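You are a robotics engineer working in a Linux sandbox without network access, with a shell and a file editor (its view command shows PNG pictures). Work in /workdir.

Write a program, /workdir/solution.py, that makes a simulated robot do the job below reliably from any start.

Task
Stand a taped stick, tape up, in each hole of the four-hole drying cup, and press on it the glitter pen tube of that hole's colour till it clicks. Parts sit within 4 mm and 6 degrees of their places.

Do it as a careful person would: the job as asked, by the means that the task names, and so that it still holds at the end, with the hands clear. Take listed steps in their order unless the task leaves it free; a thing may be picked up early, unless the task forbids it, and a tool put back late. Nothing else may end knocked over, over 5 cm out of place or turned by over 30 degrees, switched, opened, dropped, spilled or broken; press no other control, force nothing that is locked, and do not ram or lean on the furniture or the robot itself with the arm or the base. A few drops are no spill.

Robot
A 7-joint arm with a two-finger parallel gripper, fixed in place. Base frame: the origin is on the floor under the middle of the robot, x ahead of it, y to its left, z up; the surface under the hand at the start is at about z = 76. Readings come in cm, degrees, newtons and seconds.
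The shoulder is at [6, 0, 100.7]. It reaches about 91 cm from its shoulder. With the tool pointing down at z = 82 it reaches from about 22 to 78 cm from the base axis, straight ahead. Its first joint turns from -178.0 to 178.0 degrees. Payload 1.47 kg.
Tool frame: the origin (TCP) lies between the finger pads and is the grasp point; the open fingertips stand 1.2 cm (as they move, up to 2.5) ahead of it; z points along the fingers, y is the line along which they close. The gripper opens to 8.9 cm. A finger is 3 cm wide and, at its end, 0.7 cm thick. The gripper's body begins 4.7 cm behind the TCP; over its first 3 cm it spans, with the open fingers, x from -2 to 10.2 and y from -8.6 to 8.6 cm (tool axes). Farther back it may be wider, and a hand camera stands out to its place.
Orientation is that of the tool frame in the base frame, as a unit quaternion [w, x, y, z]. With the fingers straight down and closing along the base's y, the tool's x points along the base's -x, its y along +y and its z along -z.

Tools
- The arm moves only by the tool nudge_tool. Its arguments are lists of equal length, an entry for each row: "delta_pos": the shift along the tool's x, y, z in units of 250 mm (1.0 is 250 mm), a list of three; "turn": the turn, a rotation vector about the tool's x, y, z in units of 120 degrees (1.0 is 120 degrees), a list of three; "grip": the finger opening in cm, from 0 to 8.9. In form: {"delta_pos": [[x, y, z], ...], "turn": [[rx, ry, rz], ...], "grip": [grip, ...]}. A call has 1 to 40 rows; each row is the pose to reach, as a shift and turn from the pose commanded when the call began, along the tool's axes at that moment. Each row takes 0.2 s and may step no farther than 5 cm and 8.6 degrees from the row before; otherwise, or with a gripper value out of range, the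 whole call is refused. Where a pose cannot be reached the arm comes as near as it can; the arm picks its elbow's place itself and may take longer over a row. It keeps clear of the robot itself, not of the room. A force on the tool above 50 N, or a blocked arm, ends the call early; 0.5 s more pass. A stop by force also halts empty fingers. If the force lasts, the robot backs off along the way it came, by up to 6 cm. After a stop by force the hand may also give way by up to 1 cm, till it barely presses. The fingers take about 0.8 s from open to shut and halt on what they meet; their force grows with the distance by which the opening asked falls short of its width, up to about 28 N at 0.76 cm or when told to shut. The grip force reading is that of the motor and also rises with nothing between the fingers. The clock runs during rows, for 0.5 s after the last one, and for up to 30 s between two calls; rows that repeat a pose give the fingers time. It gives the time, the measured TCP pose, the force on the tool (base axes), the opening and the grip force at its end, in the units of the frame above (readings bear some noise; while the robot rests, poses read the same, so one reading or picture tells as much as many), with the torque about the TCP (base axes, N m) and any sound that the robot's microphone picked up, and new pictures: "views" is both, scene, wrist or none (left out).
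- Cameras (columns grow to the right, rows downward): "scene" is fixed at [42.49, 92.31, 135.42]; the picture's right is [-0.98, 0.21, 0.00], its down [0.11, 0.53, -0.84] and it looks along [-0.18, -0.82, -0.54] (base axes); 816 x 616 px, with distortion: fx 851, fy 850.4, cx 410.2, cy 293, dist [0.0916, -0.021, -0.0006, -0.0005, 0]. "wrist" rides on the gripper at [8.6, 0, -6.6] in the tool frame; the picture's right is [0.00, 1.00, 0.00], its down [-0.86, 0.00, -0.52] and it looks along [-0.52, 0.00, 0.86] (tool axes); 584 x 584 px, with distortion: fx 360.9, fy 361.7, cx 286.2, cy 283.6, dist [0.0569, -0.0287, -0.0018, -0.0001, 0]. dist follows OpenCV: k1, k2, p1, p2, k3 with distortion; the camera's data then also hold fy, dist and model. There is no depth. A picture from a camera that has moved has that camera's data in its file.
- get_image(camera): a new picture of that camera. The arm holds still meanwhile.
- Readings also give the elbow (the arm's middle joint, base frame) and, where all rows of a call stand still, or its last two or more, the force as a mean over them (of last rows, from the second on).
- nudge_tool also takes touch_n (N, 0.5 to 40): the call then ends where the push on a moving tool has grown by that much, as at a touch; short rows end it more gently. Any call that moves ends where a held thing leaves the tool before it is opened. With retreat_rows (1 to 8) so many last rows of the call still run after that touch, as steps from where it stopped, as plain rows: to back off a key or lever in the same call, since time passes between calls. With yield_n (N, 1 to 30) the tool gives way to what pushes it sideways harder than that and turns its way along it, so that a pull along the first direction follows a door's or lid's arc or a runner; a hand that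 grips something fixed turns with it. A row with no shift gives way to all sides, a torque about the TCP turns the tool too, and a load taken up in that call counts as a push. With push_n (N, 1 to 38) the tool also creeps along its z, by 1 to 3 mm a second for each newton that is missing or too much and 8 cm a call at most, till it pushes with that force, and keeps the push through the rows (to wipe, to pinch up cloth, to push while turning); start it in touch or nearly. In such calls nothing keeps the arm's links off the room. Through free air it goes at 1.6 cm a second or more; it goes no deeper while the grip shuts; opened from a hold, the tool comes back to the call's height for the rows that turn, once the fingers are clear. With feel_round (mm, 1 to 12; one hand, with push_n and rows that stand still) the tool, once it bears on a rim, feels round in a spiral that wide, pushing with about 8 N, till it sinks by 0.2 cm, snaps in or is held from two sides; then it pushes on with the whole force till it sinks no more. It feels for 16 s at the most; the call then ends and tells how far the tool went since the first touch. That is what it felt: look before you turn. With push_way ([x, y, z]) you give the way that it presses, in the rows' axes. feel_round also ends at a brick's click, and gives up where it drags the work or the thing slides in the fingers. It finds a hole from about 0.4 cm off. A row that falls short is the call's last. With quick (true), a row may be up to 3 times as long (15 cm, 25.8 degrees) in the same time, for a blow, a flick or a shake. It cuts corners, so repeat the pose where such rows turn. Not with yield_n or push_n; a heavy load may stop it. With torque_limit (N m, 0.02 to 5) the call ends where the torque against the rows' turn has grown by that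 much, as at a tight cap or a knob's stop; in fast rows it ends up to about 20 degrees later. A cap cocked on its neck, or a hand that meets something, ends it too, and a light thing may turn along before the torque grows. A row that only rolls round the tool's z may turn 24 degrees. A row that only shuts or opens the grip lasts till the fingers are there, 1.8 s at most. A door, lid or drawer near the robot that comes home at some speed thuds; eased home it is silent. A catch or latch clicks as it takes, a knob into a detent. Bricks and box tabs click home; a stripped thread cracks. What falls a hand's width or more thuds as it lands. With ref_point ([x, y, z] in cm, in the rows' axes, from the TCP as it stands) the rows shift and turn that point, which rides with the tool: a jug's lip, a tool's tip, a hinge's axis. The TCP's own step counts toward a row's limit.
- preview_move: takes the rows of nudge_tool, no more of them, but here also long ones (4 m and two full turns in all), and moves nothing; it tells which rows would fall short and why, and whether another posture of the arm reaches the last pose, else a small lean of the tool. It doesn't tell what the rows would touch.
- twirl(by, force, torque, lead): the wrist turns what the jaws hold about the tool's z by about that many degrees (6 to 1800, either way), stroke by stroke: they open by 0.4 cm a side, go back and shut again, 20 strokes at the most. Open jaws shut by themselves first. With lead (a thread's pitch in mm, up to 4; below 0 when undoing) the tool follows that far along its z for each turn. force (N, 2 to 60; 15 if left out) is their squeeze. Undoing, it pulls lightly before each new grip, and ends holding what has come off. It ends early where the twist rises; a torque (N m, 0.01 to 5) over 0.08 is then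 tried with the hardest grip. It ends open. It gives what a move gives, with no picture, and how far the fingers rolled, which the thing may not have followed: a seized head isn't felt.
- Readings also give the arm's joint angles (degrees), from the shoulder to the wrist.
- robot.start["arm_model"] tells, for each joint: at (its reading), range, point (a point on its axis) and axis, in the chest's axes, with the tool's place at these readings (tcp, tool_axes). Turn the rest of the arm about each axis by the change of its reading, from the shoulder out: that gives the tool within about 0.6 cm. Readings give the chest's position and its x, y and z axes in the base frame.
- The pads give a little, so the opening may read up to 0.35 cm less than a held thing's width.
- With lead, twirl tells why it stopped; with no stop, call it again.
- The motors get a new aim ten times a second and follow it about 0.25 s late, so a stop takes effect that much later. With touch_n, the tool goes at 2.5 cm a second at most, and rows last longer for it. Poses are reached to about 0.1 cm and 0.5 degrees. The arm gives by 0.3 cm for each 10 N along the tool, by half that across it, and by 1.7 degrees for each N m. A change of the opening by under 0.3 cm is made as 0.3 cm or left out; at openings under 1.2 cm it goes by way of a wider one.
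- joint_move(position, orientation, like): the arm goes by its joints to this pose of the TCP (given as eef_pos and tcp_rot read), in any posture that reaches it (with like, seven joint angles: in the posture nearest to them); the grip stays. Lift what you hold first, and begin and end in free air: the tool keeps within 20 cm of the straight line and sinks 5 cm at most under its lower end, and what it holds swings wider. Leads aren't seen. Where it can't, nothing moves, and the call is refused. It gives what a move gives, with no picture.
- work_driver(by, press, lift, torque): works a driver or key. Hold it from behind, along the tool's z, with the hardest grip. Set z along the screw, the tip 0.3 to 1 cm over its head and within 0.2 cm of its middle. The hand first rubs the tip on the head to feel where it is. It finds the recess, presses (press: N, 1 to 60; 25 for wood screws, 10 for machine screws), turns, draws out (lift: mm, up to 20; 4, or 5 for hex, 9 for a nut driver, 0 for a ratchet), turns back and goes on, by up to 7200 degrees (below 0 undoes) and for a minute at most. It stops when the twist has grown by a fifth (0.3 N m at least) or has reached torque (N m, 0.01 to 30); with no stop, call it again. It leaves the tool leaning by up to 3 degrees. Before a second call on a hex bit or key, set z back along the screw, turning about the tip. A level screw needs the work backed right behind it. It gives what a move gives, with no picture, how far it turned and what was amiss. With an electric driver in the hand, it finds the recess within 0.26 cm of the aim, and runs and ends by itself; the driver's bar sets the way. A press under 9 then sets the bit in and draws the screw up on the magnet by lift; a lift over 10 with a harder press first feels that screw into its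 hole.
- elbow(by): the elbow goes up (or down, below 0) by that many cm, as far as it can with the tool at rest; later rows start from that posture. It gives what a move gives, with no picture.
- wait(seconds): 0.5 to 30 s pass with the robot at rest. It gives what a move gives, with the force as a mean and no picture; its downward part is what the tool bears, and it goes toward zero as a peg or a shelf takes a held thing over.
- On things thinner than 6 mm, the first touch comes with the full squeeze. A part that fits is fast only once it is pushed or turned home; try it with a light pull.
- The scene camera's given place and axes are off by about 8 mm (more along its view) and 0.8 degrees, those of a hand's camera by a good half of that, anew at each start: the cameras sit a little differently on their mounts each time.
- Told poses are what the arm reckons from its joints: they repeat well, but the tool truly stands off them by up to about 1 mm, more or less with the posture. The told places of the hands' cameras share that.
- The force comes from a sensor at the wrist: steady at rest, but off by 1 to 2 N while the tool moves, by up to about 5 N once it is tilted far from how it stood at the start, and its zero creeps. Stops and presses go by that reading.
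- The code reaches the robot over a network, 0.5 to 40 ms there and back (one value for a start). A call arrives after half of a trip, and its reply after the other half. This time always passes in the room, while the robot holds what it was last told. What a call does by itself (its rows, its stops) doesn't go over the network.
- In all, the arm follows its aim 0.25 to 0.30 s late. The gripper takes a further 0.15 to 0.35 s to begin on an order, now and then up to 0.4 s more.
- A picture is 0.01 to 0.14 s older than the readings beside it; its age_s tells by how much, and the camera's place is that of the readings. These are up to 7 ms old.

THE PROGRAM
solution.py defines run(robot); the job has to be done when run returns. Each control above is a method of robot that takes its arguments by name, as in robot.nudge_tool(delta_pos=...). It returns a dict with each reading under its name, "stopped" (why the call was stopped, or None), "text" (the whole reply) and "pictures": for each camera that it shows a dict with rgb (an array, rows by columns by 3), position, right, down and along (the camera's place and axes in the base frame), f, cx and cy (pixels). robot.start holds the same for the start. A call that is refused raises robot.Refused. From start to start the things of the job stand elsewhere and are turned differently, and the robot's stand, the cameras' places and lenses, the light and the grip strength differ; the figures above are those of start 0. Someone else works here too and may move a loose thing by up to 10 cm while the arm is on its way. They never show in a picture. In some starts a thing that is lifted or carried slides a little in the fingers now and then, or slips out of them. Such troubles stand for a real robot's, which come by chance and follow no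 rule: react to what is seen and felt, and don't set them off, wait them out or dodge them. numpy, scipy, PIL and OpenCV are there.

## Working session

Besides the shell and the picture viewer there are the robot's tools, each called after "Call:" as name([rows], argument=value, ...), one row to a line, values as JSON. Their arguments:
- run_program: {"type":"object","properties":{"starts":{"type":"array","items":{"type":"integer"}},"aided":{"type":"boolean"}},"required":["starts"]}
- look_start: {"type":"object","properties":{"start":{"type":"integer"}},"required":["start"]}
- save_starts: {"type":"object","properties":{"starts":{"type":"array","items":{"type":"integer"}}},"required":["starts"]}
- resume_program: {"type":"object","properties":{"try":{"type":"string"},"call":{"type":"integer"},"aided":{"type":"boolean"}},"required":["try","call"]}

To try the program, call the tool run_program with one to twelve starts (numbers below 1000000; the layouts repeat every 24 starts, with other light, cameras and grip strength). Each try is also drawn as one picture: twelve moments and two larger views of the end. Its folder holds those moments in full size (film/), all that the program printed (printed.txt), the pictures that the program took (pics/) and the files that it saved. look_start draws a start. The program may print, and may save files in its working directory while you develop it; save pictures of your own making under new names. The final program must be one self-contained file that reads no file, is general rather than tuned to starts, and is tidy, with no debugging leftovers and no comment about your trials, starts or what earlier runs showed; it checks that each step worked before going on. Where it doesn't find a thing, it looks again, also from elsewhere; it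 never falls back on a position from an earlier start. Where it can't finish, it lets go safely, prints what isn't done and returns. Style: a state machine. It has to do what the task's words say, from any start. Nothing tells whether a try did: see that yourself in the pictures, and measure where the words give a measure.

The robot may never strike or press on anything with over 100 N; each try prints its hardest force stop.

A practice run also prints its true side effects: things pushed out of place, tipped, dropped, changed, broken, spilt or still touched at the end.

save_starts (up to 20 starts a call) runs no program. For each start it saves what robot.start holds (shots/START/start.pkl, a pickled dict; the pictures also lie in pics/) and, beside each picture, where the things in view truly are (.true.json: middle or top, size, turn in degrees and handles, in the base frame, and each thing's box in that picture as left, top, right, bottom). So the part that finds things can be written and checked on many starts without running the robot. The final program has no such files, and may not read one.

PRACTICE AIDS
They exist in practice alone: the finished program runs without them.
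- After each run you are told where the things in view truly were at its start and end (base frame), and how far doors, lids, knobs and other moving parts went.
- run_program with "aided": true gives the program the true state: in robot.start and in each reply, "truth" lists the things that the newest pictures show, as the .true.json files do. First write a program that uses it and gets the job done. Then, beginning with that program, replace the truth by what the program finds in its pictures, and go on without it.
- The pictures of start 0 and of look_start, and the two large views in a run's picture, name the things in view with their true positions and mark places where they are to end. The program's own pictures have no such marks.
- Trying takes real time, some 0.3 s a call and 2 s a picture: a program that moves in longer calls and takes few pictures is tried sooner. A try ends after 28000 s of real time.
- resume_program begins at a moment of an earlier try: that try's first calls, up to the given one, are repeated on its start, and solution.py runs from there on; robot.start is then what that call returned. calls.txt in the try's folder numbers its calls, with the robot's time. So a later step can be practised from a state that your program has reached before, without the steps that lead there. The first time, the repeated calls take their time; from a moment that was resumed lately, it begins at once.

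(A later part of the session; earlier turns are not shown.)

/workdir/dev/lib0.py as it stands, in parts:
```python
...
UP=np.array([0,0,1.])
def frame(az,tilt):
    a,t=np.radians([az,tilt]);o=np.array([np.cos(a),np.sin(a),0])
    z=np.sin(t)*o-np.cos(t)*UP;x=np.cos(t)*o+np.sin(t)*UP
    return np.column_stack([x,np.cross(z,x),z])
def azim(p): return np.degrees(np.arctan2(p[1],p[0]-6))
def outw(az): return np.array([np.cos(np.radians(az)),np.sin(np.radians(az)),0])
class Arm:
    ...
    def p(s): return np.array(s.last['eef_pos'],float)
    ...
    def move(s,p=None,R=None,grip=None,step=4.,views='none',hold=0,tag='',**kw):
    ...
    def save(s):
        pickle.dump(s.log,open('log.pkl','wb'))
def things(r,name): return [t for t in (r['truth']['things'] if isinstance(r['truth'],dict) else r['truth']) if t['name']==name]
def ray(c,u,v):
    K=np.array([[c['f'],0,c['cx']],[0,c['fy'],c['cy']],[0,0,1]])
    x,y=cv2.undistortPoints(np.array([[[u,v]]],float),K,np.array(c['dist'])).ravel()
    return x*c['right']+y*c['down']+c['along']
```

```bash
cd /workdir; ls -R runs/004_start0; cut -c1-250 runs/004_start0/printed.txt; cat runs/004_start0/calls.txt | cut -c1-200; cat > dev/mont.py <<'E'
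import sys
from PIL import Image,ImageDraw
out,cols,size=sys.argv[1],int(sys.argv[2]),int(sys.argv[3]);fs=sys.argv[4:]
ims=[Image.open(f).convert('RGB') for f in fs]
h=max(int(size*i.height/i.width) for i in ims)
W=Image.new('RGB',(cols*size,h*((len(ims)+cols-1)//cols)))
for k,(f,i) in enumerate(zip(fs,ims)):
    i=i.resize((size,int(size*i.height/i.width)),Image.LANCZOS);ImageDraw.Draw(i).text((3,3),f[-32:],fill=(255,0,255))
    W.paste(i,((k%cols)*size,(k//cols)*h))
W.save(out)
E
python3 dev/mont.py tmp/a.png 3 584 $(ls runs/004_start0/pics/*wrist.png | tail -9)
```

```text
runs/004_start0:
calls.txt
film
film.png
log.pkl
pics
printed.txt
solution.py

runs/004_start0/film:
00_0s.png
01_4s.png
02_4s.png
03_10s.png
04_11s.png
05_13s.png
06_13s.png
07_14s.png
08_16s.png
09_17s.png
10_17s.png
11_17s.png

runs/004_start0/pics:
000_scene.json
000_scene.png
000_wrist.json
000_wrist.png
001_scene.json
001_scene.png
001_wrist.json
001_wrist.png
002_wrist.json
002_wrist.png
003_wrist.json
003_wrist.png
005_wrist.json
005_wrist.png
006_wrist.json
006_wrist.png
008_scene.json
008_scene.png
008_wrist.json
008_wrist.png
009_scene.json
009_scene.png
009_wrist.json
009_wrist.png
010_scene.json
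010_scene.png
010_wrist.json
010_wrist.png
011_scene.json
011_scene.png
011_wrist.json
011_wrist.png
012_scene.json
012_scene.png
012_wrist.json
012_wrist.png
[{'name': 'four-hole drying cup', 'centre': [39.2, 40.5, 81.6], 'size': [9.5, 9.3, 11.2], 'yaw': -112.0, 'tilt': 0, 'foot_top_z': [76.0, 87.2]}, {'name': 'taped stick', 'centre': [17.6, 50.7, 84.8], 'size': [0.7, 0.7, 16.5], 'yaw': -46.0, 'tilt': 0, 
1 survey t 4.3 [32.86, 32.74, 111.21] [-0.093, 0.883, 0.417, 0.195] F [0.3, -0.4, -0.4] w 8.87 0.1 J [25.8, -31.9, 19.1, 129.6, 15.3, 56.5, -12.0] None
clock: 4.3
eef_pos: [32.86, 32.74, 111.21]
tcp_rot: [-0.093, 0.883, 0.417, 0.195]
contact_force: [0.3, -0.4, -0.4]
wrist_torque: [0.09, 0.02, 0.04]
width: 8.87
grasp_force: 0.1
joint angles: [25.8, -31.9, 19.1, 129.6, 15.3, 56.5, -12.0]
elbow: [-4.89, -3.41, 128.18]
joints allow a turn about the tool's z of: [140.0, -220.0]
chest position: [-0.02, 0.01, 100.7]
chest axes: [[1.0, 0.0, 0.0], [0.0, 1.0, 0.0], [0.0, 0.0, 1.0]]
2 cup t 5.3 [34.17, 34.3, 104.16] [-0.093, 0.882, 0.418, 0.195] F [0.5, -0.6, -0.7] w 8.87 0.0 J [26.0, -26.7, 21.9, 137.2, 15.9, 43.7, -12.1] None
3 cup t 6.4 [35.42, 35.92, 95.3] [-0.093, 0.882, 0.418, 0.196] F [0.5, -0.7, -0.5] w 8.87 0.1 J [25.0, -15.8, 26.0, 143.7, 14.7, 26.2, -10.8] None
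4  t 7.6 [35.37, 35.91, 105.2] [-0.094, 0.882, 0.418, 0.196] F [0.3, -0.7, -0.7] w 8.87 0.1 J [25.0, -23.0, 22.9, 132.6, 14.2, 44.3, -10.6] None
5 prestick t 8.9 [22.43, 37.19, 101.09] [-0.088, 0.889, 0.404, 0.198] F [0.4, -0.9, -0.7] w 2.64 0.1 J [32.4, -36.8, 33.8, 146.0, 18.9, 42.4, 4.5] None
6 prestick t 9.8 [26.46, 41.76, 97.19] [-0.089, 0.889, 0.404, 0.195] F [0.4, -0.4, -0.4] w 2.64 0.0 J [23.6, -20.5, 41.5, 140.9, 12.3, 31.2, 8.0] None
7 at t 11.2 [26.44, 41.62, 91.85] [-0.089, 0.889, 0.404, 0.197] F [0.6, -0.6, -0.1] w 2.64 0.1 J [19.7, -14.5, 46.9, 145.9, 7.4, 20.5, 12.6] None
8 shut t 12.5 [26.39, 41.64, 91.8] [-0.089, 0.889, 0.404, 0.197] F [0.3, -0.8, -0.1] w 0.72 27.7 J [19.6, -14.5, 47.1, 145.9, 7.3, 20.4, 12.8] None
clock: 12.5
eef_pos: [26.39, 41.64, 91.8]
tcp_rot: [-0.089, 0.889, 0.404, 0.197]
contact_force: [0.3, -0.8, -0.1]
mean force: [0.27, -0.73, -0.18]
wrist_torque: [0.1, 0.04, 0.05]
width: 0.72
grasp_force: 27.7
joint angles: [19.6, -14.5, 47.1, 145.9, 7.3, 20.4, 12.8]
elbow: [1.11, 2.31, 130.01]
joints allow a turn about the tool's z of: [140.0, -200.0]
chest position: [-0.02, 0.01, 100.7]
chest axes: [[1.0, 0.0, 0.0], [0.0, 1.0, 0.0], [0.0, 0.0, 1.0]]
9 lift t 14.1 [26.4, 41.63, 96.87] [-0.09, 0.888, 0.405, 0.198] F [0.0, -0.6, -0.7] w 0.72 27.7 J [24.1, -20.6, 41.2, 141.8, 12.2, 30.1, 8.1] None
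10 lift t 15.6 [26.38, 41.62, 105.79] [-0.09, 0.888, 0.405, 0.198] F [0.2, -0.7, -0.2] w 0.72 27.5 J [25.8, -26.1, 35.7, 131.1, 13.2, 46.2, 5.7] None
11 cup t 16.8 [34.06, 34.33, 105.24] [-0.092, 0.884, 0.415, 0.197] F [0.5, -0.7, -0.8] w 0.72 27.6 J [25.7, -27.4, 22.0, 136.0, 15.7, 45.2, -11.4] None
[{'name': 'four-hole drying cup', 'centre': [39.2, 40.5, 81.6], 'size': [9.5, 9.3, 11.2], 'yaw': -112.0, 'tilt': 0, 'foot_top_z': [76.0, 87.2]}, {'name': 'taped stick', 'centre': [17.6, 50.7, 84.8], 'size': [0.7, 0.7, 16.5], 'yaw': -46.0, 'tilt': 0, 
1 4.3 s nudge_tool
2 5.3 s nudge_tool
3 6.4 s nudge_tool
4 7.6 s nudge_tool
5 8.9 s nudge_tool
6 9.8 s nudge_tool
7 11.2 s nudge_tool
8 12.5 s nudge_tool
9 14.1 s nudge_tool
10 15.6 s nudge_tool
11 16.8 s nudge_tool
```

View /workdir/tmp/a.png

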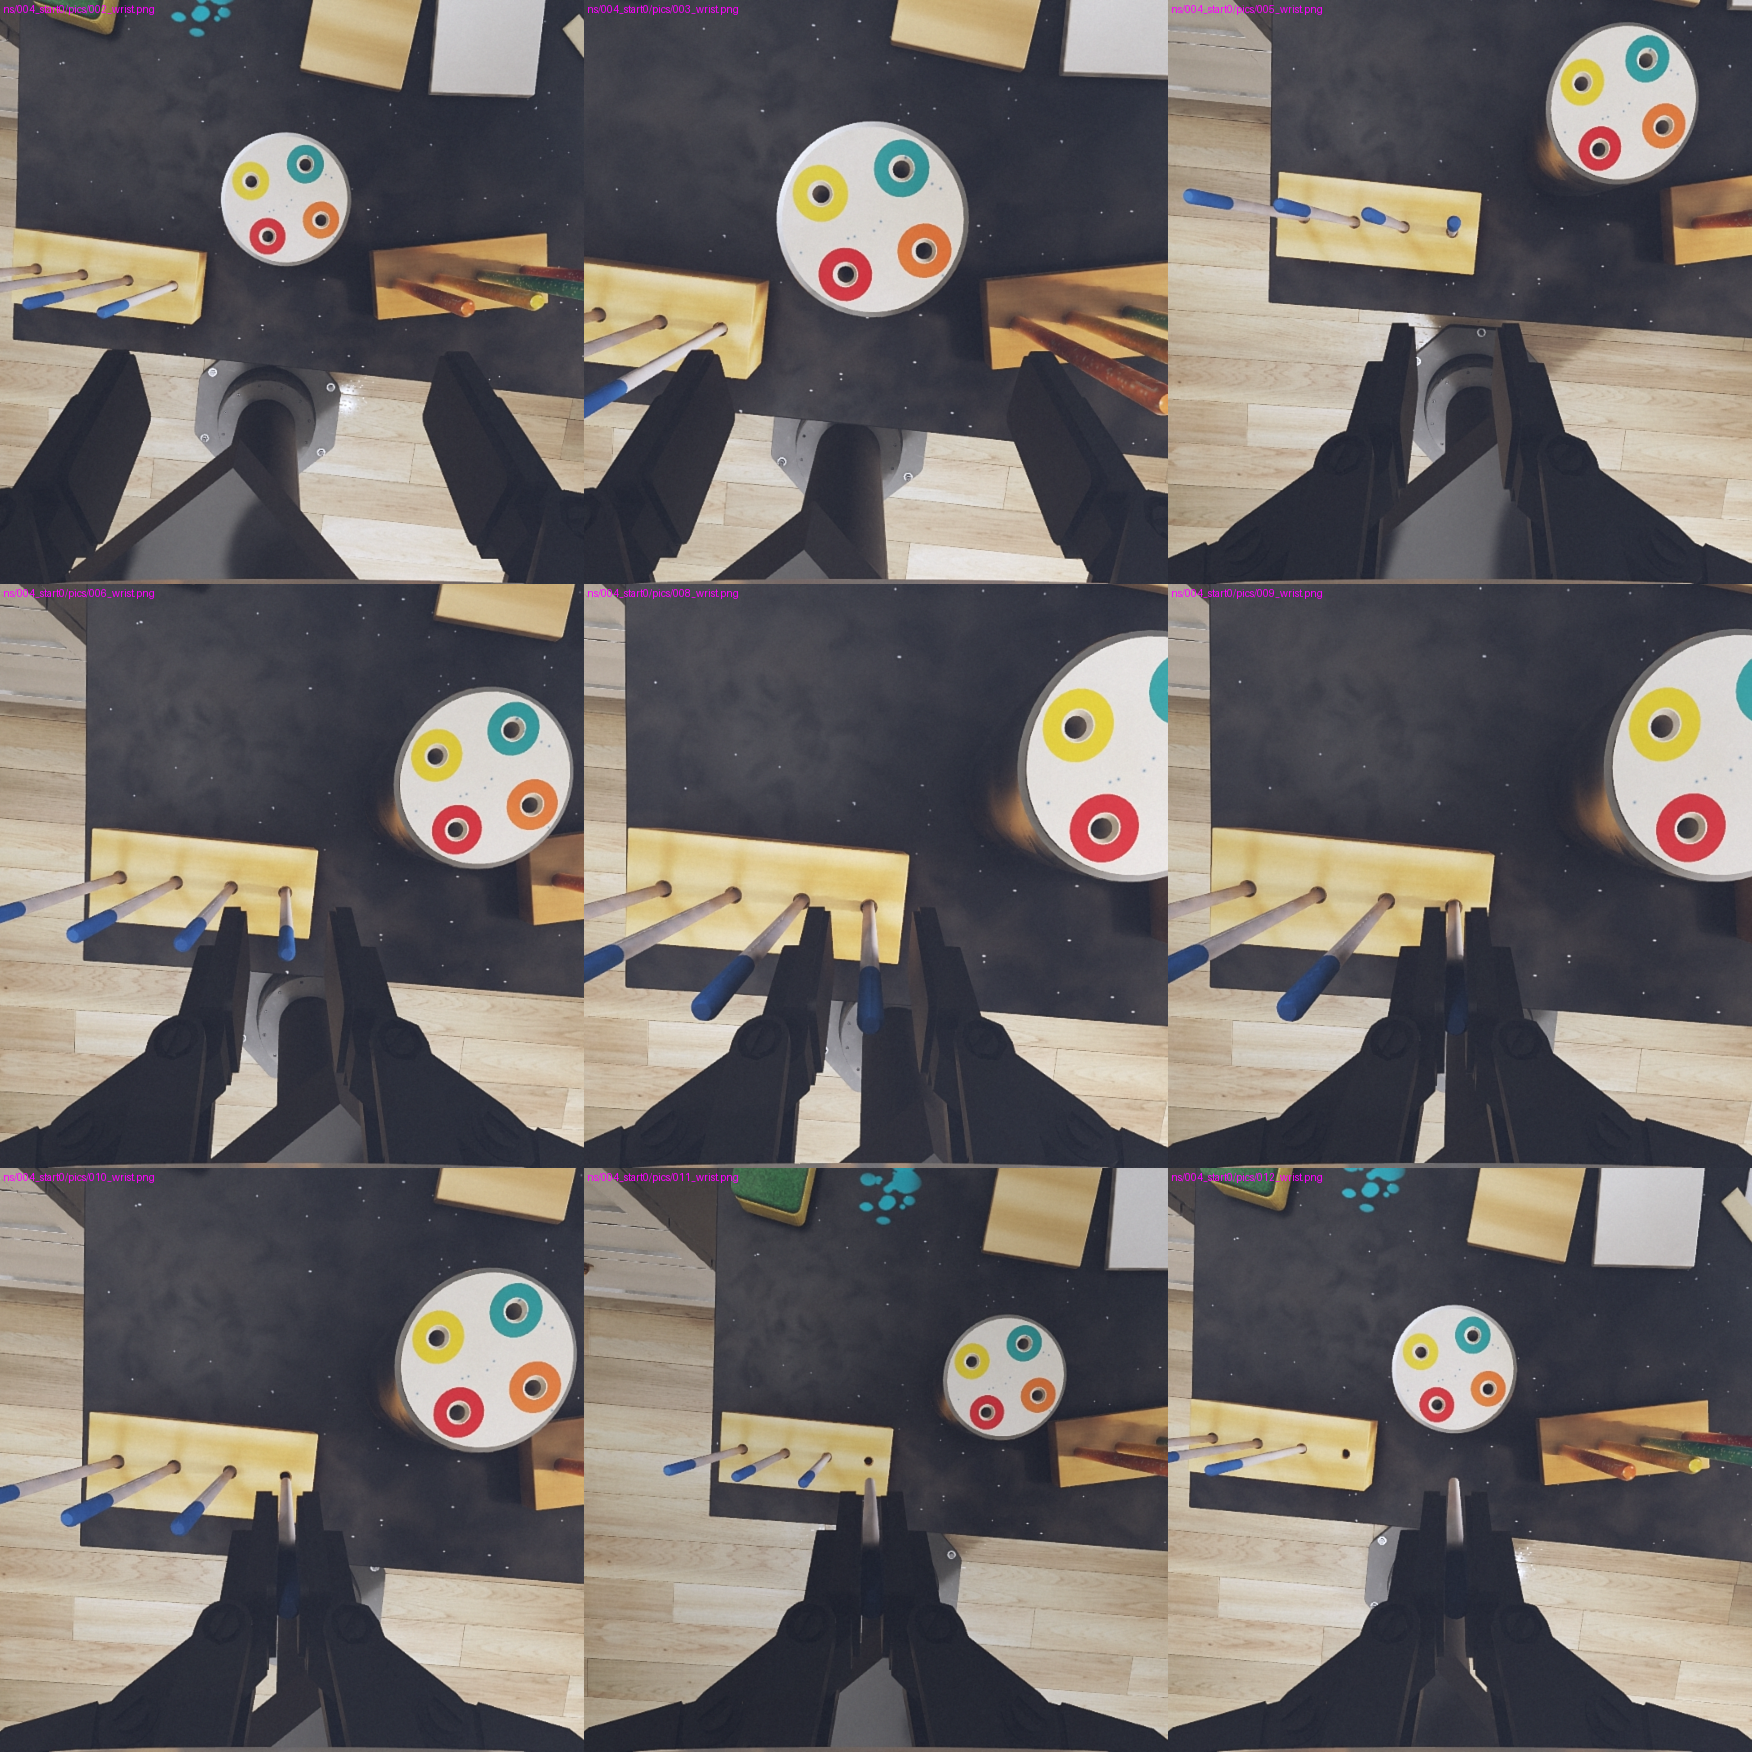

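```bash
cd /workdir; cat > dev/t1.py <<'E'
exec(open('dev/lib0.py').read())
log=pickle.load(open('runs/004_start0/log.pkl','rb'))
for tag,r in log:
    if 'wrist' not in r.get('pictures',{}): continue
    c=r['pictures']['wrist'];hsv=cv2.cvtColor(c['rgb'],cv2.COLOR_RGB2HSV)
    m=((hsv[...,1]>90)&(hsv[...,2]>90)).astype(np.uint8)
    cs,h=cv2.findContours(m,cv2.RETR_CCOMP,cv2.CHAIN_APPROX_NONE)
    out=[]
    for k,cn in enumerate(cs):
        if h[0,k,3]<0 and h[0,k,2]>=0 and len(cn)>40:
            P=np.array([ray(c,*q) for q in cn[:,0]]);P=c['position']+P*((87.2-c['position'][2])/P[:,2:])
            A=np.c_[2*P[:,:2],np.ones(len(P))];s=np.linalg.lstsq(A,(P[:,:2]**2).sum(1),rcond=None)[0];rad=np.sqrt(s[2]+s[0]**2+s[1]**2)
            if 1<rad<1.6 and np.std(np.linalg.norm(P[:,:2]-s[:2],axis=1))<.06: out.append((*s[:2],rad,hsv[cn[5,0,1],cn[5,0,0],0]))
    out=np.array(sorted(out,key=lambda x:x[0]))
    if len(out)==4:
        m=out[:,:2].mean(0);d=out[:,:2]-m
        print(tag,m.round(2),np.hypot(*d.T).round(2),np.degrees(np.arctan2(d[:,1],d[:,0])).round(1),out[:,2].round(2),out[:,3])
    q=r['tcp_rot'];Rm=Rot.from_quat([q[1],q[2],q[3],q[0]]).as_matrix()
    print('   ',(Rm.T@(c['position']-r['eef_pos'])).round(3),(Rm.T@c['along']).round(4),c['age_s'])
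print(c['position'],c['right'],r.keys())
E
python3 dev/t1.py
```

```text
survey [39.25 40.84] [2.89 2.89 2.89 2.89] [-157.5  112.4  -67.6   22.5] [1.28 1.27 1.28 1.25] [179.  26.  12.  92.]
    [ 8.649 -0.022 -6.664] [-5.144e-01 -4.000e-04  8.575e-01] 0.046
cup [39.32 40.7 ] [2.87 2.88 2.87 2.87] [-157.5  112.4  -67.6   22.4] [1.28 1.28 1.29 1.26] [ 0. 27. 11. 91.]
    [ 8.653 -0.009 -6.649] [-5.164e-01  3.000e-04  8.564e-01] 0.043
cup [39.38 40.6 ] [2.87 2.87 2.86 2.87] [-157.6  112.4  -67.6   22.3] [1.3  1.3  1.3  1.28] [179.  27.  11.  91.]
    [ 8.669 -0.024 -6.654] [-5.175e-01  8.000e-04  8.558e-01] 0.044
prestick [39.17 40.61] [2.87 2.86 2.85 2.87] [-157.5  112.2  -67.8   22.4] [1.29 1.3  1.29 1.27] [179.  26.  11.  91.]
    [ 8.662 -0.025 -6.651] [-5.156e-01  7.000e-04  8.568e-01] 0.048
prestick [39.22 40.61] [2.86 2.85 2.85 2.86] [-157.6  112.3  -67.7   22.3] [1.29 1.3  1.29 1.27] [179.  26.  11.  90.]
    [ 8.636 -0.04  -6.688] [-0.515   0.0009  0.8572] 0.048
    [ 8.657 -0.04  -6.647] [-5.158e-01 -1.000e-04  8.567e-01] 0.028
    [ 8.659 -0.047 -6.668] [-0.5159  0.      0.8567] 0.05
lift [39.22 40.6 ] [2.85 2.85 2.84 2.86] [-157.6  112.3  -67.8   22.4] [1.29 1.3  1.29 1.27] [179.  25.  11.  92.]
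    [ 8.634  0.01  -6.642] [-0.5154 -0.      0.857 ] 0.05
lift [39.19 40.7 ] [2.87 2.87 2.87 2.87] [-157.5  112.3  -67.6   22.5] [1.28 1.29 1.29 1.25] [179.  25.  10.  89.]
    [ 8.657e+00 -4.000e-03 -6.687e+00] [-5.160e-01 -8.000e-04  8.567e-01] 0.049
cup [39.37 40.73] [2.88 2.88 2.89 2.89] [-157.7  112.5  -67.6   22.4] [1.29 1.28 1.29 1.26] [179.  26.  11.  91.]
    [ 8.667e+00 -3.000e-03 -6.662e+00] [-5.149e-01 -1.000e-04  8.572e-01] 0.038
[ 37.26  38.2  114.95] [ 7.703e-01 -6.377e-01  6.000e-04] dict_keys(['stopped', 'text', 'clock', 'eef_pos', 'tcp_rot', 'contact_force', 'wrist_torque', 'width', 'grasp_force', 'joint angles', 'elbow', "joints allow a turn about the tool's z of", 'chest position', 'chest axes', 'truth', 'pictures'])
```

```bash
cd /workdir; cat > dev/e2.py <<'E'
def tr(r,name):
    for t in things(r,name): print('     ',t['centre'],t.get('tilt'),t.get('foot_top_z'))
def run(robot):
    a=Arm(robot)
    try:
        c=things(robot.start,'four-hole drying cup')[0]
        cup=np.array(c['centre']);cup[2]=87.2
        holes=[cup+2.85*outw(c['yaw']+45+90*k) for k in range(4)]
        st=[np.array(t['centre']) for t in things(robot.start,'taped stick')]
        tu=[np.array(t['centre']) for t in things(robot.start,'glitter pen tube')]
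        az=azim(cup);T=25
        r=a.move(cup-10*outw(az)+UP*24,frame(az,T),grip=2.6,tag='survey')
        s=st[-1]+UP*8.3;az=azim(s)-15
        a.move(s+UP*4,frame(az,T),tag='prestick')
        a.move(s-UP*1.2,frame(az,T),step=1.5,tag='at')
        a.move(s-UP*1.2,frame(az,T),step=1.5,tag='at')
        r=a.move(grip=0,tag='shut')
        a.move(a.p+UP*5,step=1,tag='lift')
        a.move(a.p+UP*9,step=2,tag='lift')
        az=azim(cup);h=holes[0]
        a.move(h+UP*16.5,frame(az,T),tag='hover')
        r=a.move(h+UP*16.5,frame(az,T),views='both',tag='hover');tr(r,'taped stick')
        for k in range(8):
            r=a.move(h+UP*(16.5-2*(k+1)),frame(az,T),step=.4,touch_n=4,tag='down')
            if r['stopped']: break
        print(r['text'])
        r=a.move(grip=2.6,views='both',tag='open');tr(r,'taped stick')
        r=a.move(a.p+UP*5,views='both',tag='up');tr(r,'taped stick')
        top=[np.array(t['centre'])+UP*8.25 for t in things(r,'taped stick') if np.linalg.norm(np.array(t['centre'])[:2]-h[:2])<2][0]
        a.move(a.p+UP*5)
        s=tu[1]+UP*7;az=azim(s)+15
        a.move(s+UP*10-4*outw(az),frame(az,T),grip=3,views='wrist',tag='pretube')
        a.move(s+UP*4,frame(az,T),views='wrist',tag='pretube')
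        a.move(s-UP*1.2,frame(az,T),step=1.5,tag='at')
        a.move(s-UP*1.2,frame(az,T),step=1.5,tag='at',views='wrist')
        r=a.move(grip=0,tag='shut',views='wrist')
        a.move(a.p+UP*5,step=1,tag='lift',views='wrist')
        a.move([*a.p[:2],top[2]+15],step=2,tag='lift',views='wrist')
        az=azim(cup)
        a.move(top+UP*14.5-3*outw(az),frame(az,T),tag='hover',views='wrist')
        a.move(top+UP*13.8,frame(az,T),tag='hover')
        r=a.move(top+UP*13.8,frame(az,T),views='both',tag='hover');tr(r,'glitter pen tube')
        for k in range(30):
            r=a.move(top+UP*(13.8-.5*(k+1)),frame(az,T),step=.25,hold=2,tag='down')
            if r['text'].count('\n')>12: print([l for l in r['text'].split('\n') if l.split(':')[0] not in a.log[0][1]])
            if r['stopped'] or r['contact_force'][2]>28: break
        print(r['text'])
        r=a.move(a.p+UP*.5,views='both',tag='ease');tr(r,'glitter pen tube')
        r=a.move(grip=3,views='both',tag='open');tr(r,'taped stick');tr(r,'glitter pen tube')
        r=a.move(a.p+UP*5,views='both',tag='up');tr(r,'taped stick');tr(r,'glitter pen tube')
    finally:
        a.save()
E
cat dev/lib0.py dev/e2.py > solution.py
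```

```text
(no output)
```

Call:
run_program(starts=[0], aided=true)

```text
start 0: the program ran to its end; ended at 63 s after 44 calls; force stops 0; side effects: none; picture: runs/005_start0/film.png
truly, at the start (base frame, cm): four-hole drying cup middle [39.2, 40.5, 81.6], turned -112.0 degrees; taped stick middle [17.6, 50.7, 84.8], turned -46.0 degrees; taped stick middle [20.5, 47.7, 84.8], turned -46.0 degrees; taped stick middle [23.4, 44.7, 84.8], turned -46.0 degrees; taped stick middle [26.4, 41.7, 84.8], turned -46.0 degrees; glitter pen tube middle [50.6, 23.3, 84.8], turned -33.0 degrees; glitter pen tube middle [43.6, 27.9, 84.8], turned -33.0 degrees; glitter pen tube middle [54.2, 21.0, 84.8], turned -33.0 degrees; glitter pen tube middle [47.1, 25.6, 84.8], turned -33.0 degrees; peg block middle [48.9, 24.4, 78.3], turned -33.0 degrees; stick block middle [22.0, 46.2, 77.8], turned -46.0 degrees
truly, at the end (base frame, cm): four-hole drying cup middle [39.2, 40.5, 81.6], turned -112.0 degrees; taped stick middle [17.6, 50.7, 84.8], turned -46.0 degrees; taped stick middle [20.5, 47.7, 84.8], turned -46.0 degrees; taped stick middle [23.5, 44.7, 84.8], turned -46.0 degrees; taped stick middle [40.4, 37.8, 86.4], turned -35.0 degrees; glitter pen tube middle [50.7, 23.3, 84.8], turned -33.0 degrees; glitter pen tube middle [40.5, 37.8, 98.7], turned -23.0 degrees; glitter pen tube middle [54.2, 21.0, 84.8], turned -33.0 degrees; glitter pen tube middle [47.1, 25.5, 84.8], turned -33.0 degrees; peg block middle [48.9, 24.4, 78.3], turned -33.0 degrees; stick block middle [22.0, 46.2, 77.8], turned -46.0 degrees; wooden coaster middle [55.8, 49.5, 76.4], turned -50.0 degrees; tile coaster middle [64.3, 41.0, 76.4], turned -41.0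 degrees; sponge middle [38.5, 69.0, 77.6]
0.095, 0.88, 0.419, 0.201] F [0.0, -1.3, 9.4] w 1.2 28.1 J [22.1, -12.9, 23.7, 125.8, 10.8, 40.8, -11.1] None
38 down t 53.6 [40.4, 37.97, 104.44] [-0.094, 0.881, 0.416, 0.203] F [-0.9, -1.6, 21.5] w 1.2 27.9 J [22.0, -12.6, 24.0, 125.7, 10.2, 40.4, -10.3] None
['mean force: [-0.84, -1.43, 21.18]', 'heard: snap']
39 down t 56.0 [40.41, 37.88, 103.51] [-0.094, 0.882, 0.416, 0.2] F [0.1, -0.6, 26.5] w 1.2 27.4 J [22.0, -12.1, 24.0, 126.7, 10.3, 39.2, -10.4] None
40 down t 57.9 [40.26, 37.79, 102.42] [-0.092, 0.883, 0.416, 0.197] F [0.1, -1.3, 26.7] w 1.16 28.0 J [22.0, -11.7, 24.2, 127.9, 10.2, 38.0, -10.2] None
41 down t 59.2 [40.34, 37.83, 102.44] [-0.093, 0.882, 0.419, 0.195] F [0.1, -0.9, 32.4] w 1.16 28.3 J [22.1, -11.3, 24.1, 127.6, 10.4, 38.2, -10.9] None
clock: 59.2
eef_pos: [40.34, 37.83, 102.44]
tcp_rot: [-0.093, 0.882, 0.419, 0.195]
contact_force: [0.1, -0.9, 32.4]
mean force: [0.08, -0.86, 32.41]
wrist_torque: [0.15, 0.1, 0.06]
width: 1.16
grasp_force: 28.3
joint angles: [22.1, -11.3, 24.1, 127.6, 10.4, 38.2, -10.9]
elbow: [4.18, 1.59, 130.39]
joints allow a turn about the tool's z of: [220.0, -170.0]
chest position: [-0.06, -0.03, 100.7]
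chest axes: [[1.0, 0.0, 0.0005], [0.0, 1.0, 0.0004], [-0.0005, -0.0004, 1.0]]
42 ease t 60.0 [40.29, 37.77, 102.41] [-0.093, 0.882, 0.42, 0.194] F [0.2, -0.4, 26.5] w 1.16 27.8 J [22.1, -11.4, 24.0, 127.6, 10.5, 38.5, -11.0] None
      [50.7, 23.3, 84.8] 0 [77.8, 91.8]
      [40.3, 37.7, 98.6] 0 [91.6, 105.6]
      [54.2, 21.0, 84.8] 0 [77.8, 91.8]
      [47.1, 25.5, 84.8] 0 [77.8, 91.8]
43 open t 61.6 [40.29, 37.76, 102.36] [-0.093, 0.882, 0.42, 0.193] F [0.4, -1.0, -0.5] w 2.96 0.1 J [22.1, -11.5, 24.0, 127.7, 10.5, 38.5, -11.1] None
      [17.6, 50.7, 84.8] 0 [76.6, 93.1]
      [20.5, 47.7, 84.8] 0 [76.6, 93.1]
      [23.5, 44.7, 84.8] 0 [76.6, 93.1]
      [40.4, 37.8, 86.4] 0 [78.2, 94.7]
      [50.7, 23.3, 84.8] 0 [77.8, 91.8]
      [40.5, 37.8, 98.7] 0 [91.7, 105.7]
      [54.2, 21.0, 84.8] 0 [77.8, 91.8]
      [47.1, 25.5, 84.8] 0 [77.8, 91.8]
44 up t 62.5 [40.16, 37.55, 105.14] [-0.088, 0.885, 0.421, 0.179] F [0.5, -0.8, -0.3] w 2.96 0.0 J [21.8, -12.2, 23.5, 122.9, 9.9, 45.8, -10.6] None
      [17.6, 50.7, 84.8] 0 [76.6, 93.1]
      [20.5, 47.7, 84.8] 0 [76.6, 93.1]
      [23.5, 44.7, 84.8] 0 [76.6, 93.1]
      [40.4, 37.8, 86.4] 0 [78.2, 94.7]
      [50.7, 23.3, 84.8] 0 [77.8, 91.8]
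      [40.5, 37.8, 98.7] 0 [91.7, 105.7]
      [54.2, 21.0, 84.8] 0 [77.8, 91.8]
      [47.1, 25.5, 84.8] 0 [77.8, 91.8]
```

```bash
cd /workdir; d=$(ls -d runs/* | tail -1); sed 's/ J \[[^]]*\]//' $d/printed.txt | cut -c1-220 
```

```text
1 survey t 4.3 [32.8, 32.8, 111.23] [-0.093, 0.883, 0.417, 0.195] F [0.1, -0.6, -0.3] w 2.64 0.1 None
2 prestick t 5.9 [26.4, 41.68, 97.05] [-0.09, 0.889, 0.404, 0.197] F [0.2, -0.2, -0.6] w 2.64 0.1 None
3 at t 7.2 [26.5, 41.7, 91.88] [-0.09, 0.889, 0.404, 0.197] F [0.3, -0.5, -1.1] w 2.64 0.0 None
4 at t 7.9 [26.39, 41.72, 91.9] [-0.091, 0.889, 0.404, 0.196] F [0.4, -0.5, -0.4] w 2.64 0.0 None
5 shut t 9.2 [26.39, 41.65, 91.94] [-0.089, 0.888, 0.405, 0.2] F [0.3, -0.5, -0.7] w 0.72 27.8 None
6 lift t 10.9 [26.39, 41.65, 96.98] [-0.089, 0.888, 0.405, 0.2] F [0.6, -0.6, -0.8] w 0.72 28.0 None
7 lift t 12.4 [26.45, 41.69, 105.95] [-0.089, 0.887, 0.406, 0.199] F [0.4, -0.8, -0.6] w 0.72 27.4 None
8 hover t 13.8 [40.33, 37.93, 103.71] [-0.094, 0.883, 0.418, 0.194] F [0.1, -0.6, -0.2] w 0.72 27.8 None
9 hover t 14.5 [40.31, 37.8, 103.67] [-0.093, 0.883, 0.417, 0.194] F [0.3, -0.8, -0.7] w 0.72 27.5 None
      [17.6, 50.7, 84.8] 0 [76.6, 93.1]
      [20.5, 47.7, 84.8] 0 [76.6, 93.1]
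      [23.5, 44.7, 84.8] 0 [76.6, 93.1]
      [40.3, 37.7, 96.6] 0 [88.3, 104.8]
10 down t 16.0 [40.29, 37.88, 101.66] [-0.091, 0.882, 0.417, 0.198] F [0.4, -0.6, -0.7] w 0.72 27.6 None
11 down t 17.6 [40.32, 37.89, 99.74] [-0.091, 0.882, 0.417, 0.198] F [0.1, -0.5, -0.5] w 0.72 27.7 None
12 down t 19.3 [40.31, 37.9, 97.68] [-0.092, 0.883, 0.417, 0.196] F [1.2, -1.0, -0.5] w 0.72 27.3 None
13 down t 20.8 [40.35, 37.87, 95.75] [-0.095, 0.882, 0.42, 0.193] F [1.1, -0.6, -0.5] w 0.72 28.0 None
14 down t 22.5 [40.28, 37.82, 93.69] [-0.093, 0.883, 0.416, 0.196] F [2.7, -0.5, -0.1] w 0.72 27.6 None
15 down t 23.5 [40.3, 37.82, 93.55] [-0.093, 0.883, 0.417, 0.195] F [1.5, -1.0, 0.0] w 0.72 27.6 stopped in row 2: the force on the tool changed by as much as was asked; the commanded pose now lies on the row's line, as 
clock: 23.5
eef_pos: [40.3, 37.82, 93.55]
tcp_rot: [-0.093, 0.883, 0.417, 0.195]
contact_force: [1.5, -1.0, 0.0]
wrist_torque: [0.13, -0.03, 0.06]
width: 0.72
grasp_force: 27.6
joint angles: [20.8, -4.1, 26.9, 136.4, 7.7, 22.5, -8.8]
elbow: [7.49, 3.1, 130.29]
joints allow a turn about the tool's z of: [220.0, -170.0]
chest position: [-0.02, 0.01, 100.7]
chest axes: [[1.0, 0.0, 0.0], [0.0, 1.0, 0.0], [0.0, 0.0, 1.0]]
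stopped in row 2: the force on the tool changed by as much as was asked; the commanded pose now lies on the row's line, as far along as the tool got
16 open t 24.6 [40.3, 37.81, 93.55] [-0.093, 0.883, 0.417, 0.195] F [0.4, -0.9, -0.5] w 2.6 0.0 None
      [17.6, 50.7, 84.8] 0 [76.6, 93.1]
      [20.5, 47.7, 84.8] 0 [76.6, 93.1]
      [23.5, 44.7, 84.8] 0 [76.6, 93.1]
      [40.3, 37.8, 86.4] 0 [78.2, 94.7]
17 up t 25.6 [40.25, 37.86, 98.58] [-0.093, 0.883, 0.417, 0.195] F [0.6, -1.0, -0.2] w 2.6 0.0 None
      [17.6, 50.7, 84.8] 0 [76.6, 93.1]
      [20.5, 47.7, 84.8] 0 [76.6, 93.1]
      [23.5, 44.7, 84.8] 0 [76.6, 93.1]
      [40.3, 37.8, 86.4] 0 [78.2, 94.7]
18  t 26.5 [40.18, 37.83, 103.56] [-0.093, 0.883, 0.417, 0.195] F [0.3, -0.6, -0.6] w 2.6 0.0 None
19 pretube t 27.8 [41.1, 24.84, 101.8] [-0.094, 0.878, 0.426, 0.195] F [0.2, -0.9, -0.8] w 3.0 0.0 None
20 pretube t 28.8 [43.68, 27.86, 95.87] [-0.092, 0.879, 0.426, 0.194] F [0.3, -0.6, -0.2] w 3.0 0.0 None
21 at t 30.1 [43.6, 27.96, 90.53] [-0.095, 0.878, 0.426, 0.196] F [0.4, -0.9, -0.6] w 3.0 0.0 None
22 at t 30.8 [43.6, 27.91, 90.62] [-0.094, 0.88, 0.421, 0.197] F [0.4, -1.2, -0.4] w 3.0 0.0 None
23 shut t 32.2 [43.6, 27.91, 90.61] [-0.094, 0.88, 0.421, 0.197] F [0.2, -1.2, -0.3] w 1.2 28.4 None
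24 lift t 33.7 [43.59, 27.85, 95.62] [-0.094, 0.881, 0.422, 0.192] F [0.3, -0.7, -0.8] w 1.2 27.4 None
25 lift t 35.8 [43.58, 27.78, 109.69] [-0.095, 0.88, 0.422, 0.194] F [0.4, -0.9, -0.7] w 1.2 28.1 None
26 hover t 37.0 [38.4, 35.54, 109.1] [-0.092, 0.882, 0.418, 0.197] F [0.3, -0.9, -0.8] w 1.2 28.4 None
27 hover t 37.9 [40.32, 37.82, 108.44] [-0.093, 0.882, 0.418, 0.196] F [0.6, -0.8, -0.6] w 1.2 27.9 None
28 hover t 38.6 [40.32, 37.79, 108.48] [-0.093, 0.882, 0.418, 0.196] F [0.3, -0.9, -0.7] w 1.2 28.0 None
      [50.7, 23.3, 84.8] 0 [77.8, 91.8]
      [40.3, 37.7, 102.6] 0 [95.6, 109.6]
      [54.2, 21.0, 84.8] 0 [77.8, 91.8]
      [47.1, 25.5, 84.8] 0 [77.8, 91.8]
29 down t 40.1 [40.3, 37.79, 107.88] [-0.093, 0.882, 0.418, 0.196] F [0.4, -0.8, -0.3] w 1.2 27.4 None
30 down t 41.5 [40.24, 37.79, 107.49] [-0.09, 0.883, 0.416, 0.195] F [0.4, -0.6, -0.4] w 1.2 27.9 None
31 down t 43.0 [40.27, 37.78, 106.96] [-0.09, 0.883, 0.416, 0.195] F [0.1, -0.8, -0.4] w 1.2 28.4 None
32 down t 44.5 [40.33, 37.81, 106.43] [-0.098, 0.882, 0.419, 0.193] F [0.1, -0.9, -0.5] w 1.2 27.8 None
33 down t 45.8 [40.29, 37.81, 105.9] [-0.095, 0.881, 0.42, 0.197] F [0.2, -0.8, -0.6] w 1.2 27.9 None
34 down t 47.1 [40.29, 37.79, 105.46] [-0.09, 0.884, 0.416, 0.194] F [0.3, -0.8, -0.4] w 1.2 27.9 None
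35 down t 48.7 [40.33, 37.8, 105.01] [-0.09, 0.884, 0.416, 0.195] F [0.2, -0.7, -0.3] w 1.2 27.7 None
36 down t 50.2 [40.36, 37.8, 104.59] [-0.094, 0.881, 0.419, 0.198] F [0.0, -0.8, 2.7] w 1.2 28.3 None
37 down t 51.7 [40.33, 37.84, 104.55] [-0.095, 0.88, 0.419, 0.201] F [0.0, -1.3, 9.4] w 1.2 28.1 None
38 down t 53.6 [40.4, 37.97, 104.44] [-0.094, 0.881, 0.416, 0.203] F [-0.9, -1.6, 21.5] w 1.2 27.9 None
['mean force: [-0.84, -1.43, 21.18]', 'heard: snap']
39 down t 56.0 [40.41, 37.88, 103.51] [-0.094, 0.882, 0.416, 0.2] F [0.1, -0.6, 26.5] w 1.2 27.4 None
40 down t 57.9 [40.26, 37.79, 102.42] [-0.092, 0.883, 0.416, 0.197] F [0.1, -1.3, 26.7] w 1.16 28.0 None
41 down t 59.2 [40.34, 37.83, 102.44] [-0.093, 0.882, 0.419, 0.195] F [0.1, -0.9, 32.4] w 1.16 28.3 None
clock: 59.2
eef_pos: [40.34, 37.83, 102.44]
tcp_rot: [-0.093, 0.882, 0.419, 0.195]
contact_force: [0.1, -0.9, 32.4]
mean force: [0.08, -0.86, 32.41]
wrist_torque: [0.15, 0.1, 0.06]
width: 1.16
grasp_force: 28.3
joint angles: [22.1, -11.3, 24.1, 127.6, 10.4, 38.2, -10.9]
elbow: [4.18, 1.59, 130.39]
joints allow a turn about the tool's z of: [220.0, -170.0]
chest position: [-0.06, -0.03, 100.7]
chest axes: [[1.0, 0.0, 0.0005], [0.0, 1.0, 0.0004], [-0.0005, -0.0004, 1.0]]
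42 ease t 60.0 [40.29, 37.77, 102.41] [-0.093, 0.882, 0.42, 0.194] F [0.2, -0.4, 26.5] w 1.16 27.8 None
      [50.7, 23.3, 84.8] 0 [77.8, 91.8]
      [40.3, 37.7, 98.6] 0 [91.6, 105.6]
      [54.2, 21.0, 84.8] 0 [77.8, 91.8]
      [47.1, 25.5, 84.8] 0 [77.8, 91.8]
43 open t 61.6 [40.29, 37.76, 102.36] [-0.093, 0.882, 0.42, 0.193] F [0.4, -1.0, -0.5] w 2.96 0.1 None
      [17.6, 50.7, 84.8] 0 [76.6, 93.1]
      [20.5, 47.7, 84.8] 0 [76.6, 93.1]
      [23.5, 44.7, 84.8] 0 [76.6, 93.1]
      [40.4, 37.8, 86.4] 0 [78.2, 94.7]
      [50.7, 23.3, 84.8] 0 [77.8, 91.8]
      [40.5, 37.8, 98.7] 0 [91.7, 105.7]
      [54.2, 21.0, 84.8] 0 [77.8, 91.8]
      [47.1, 25.5, 84.8] 0 [77.8, 91.8]
44 up t 62.5 [40.16, 37.55, 105.14] [-0.088, 0.885, 0.421, 0.179] F [0.5, -0.8, -0.3] w 2.96 0.0 None
      [17.6, 50.7, 84.8] 0 [76.6, 93.1]
      [20.5, 47.7, 84.8] 0 [76.6, 93.1]
      [23.5, 44.7, 84.8] 0 [76.6, 93.1]
      [40.4, 37.8, 86.4] 0 [78.2, 94.7]
      [50.7, 23.3, 84.8] 0 [77.8, 91.8]
      [40.5, 37.8, 98.7] 0 [91.7, 105.7]
      [54.2, 21.0, 84.8] 0 [77.8, 91.8]
      [47.1, 25.5, 84.8] 0 [77.8, 91.8]
```

```bash
cd /workdir; d=runs/005_start0; ls $d/pics/*wrist.png | wc -l;  python3 dev/mont.py tmp/a.png 3 584 $(ls $d/pics/*wrist.png | sed -n '2p;4p;5p;7p;8p;10p;11p;12p;15p')
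```

```text
15
```

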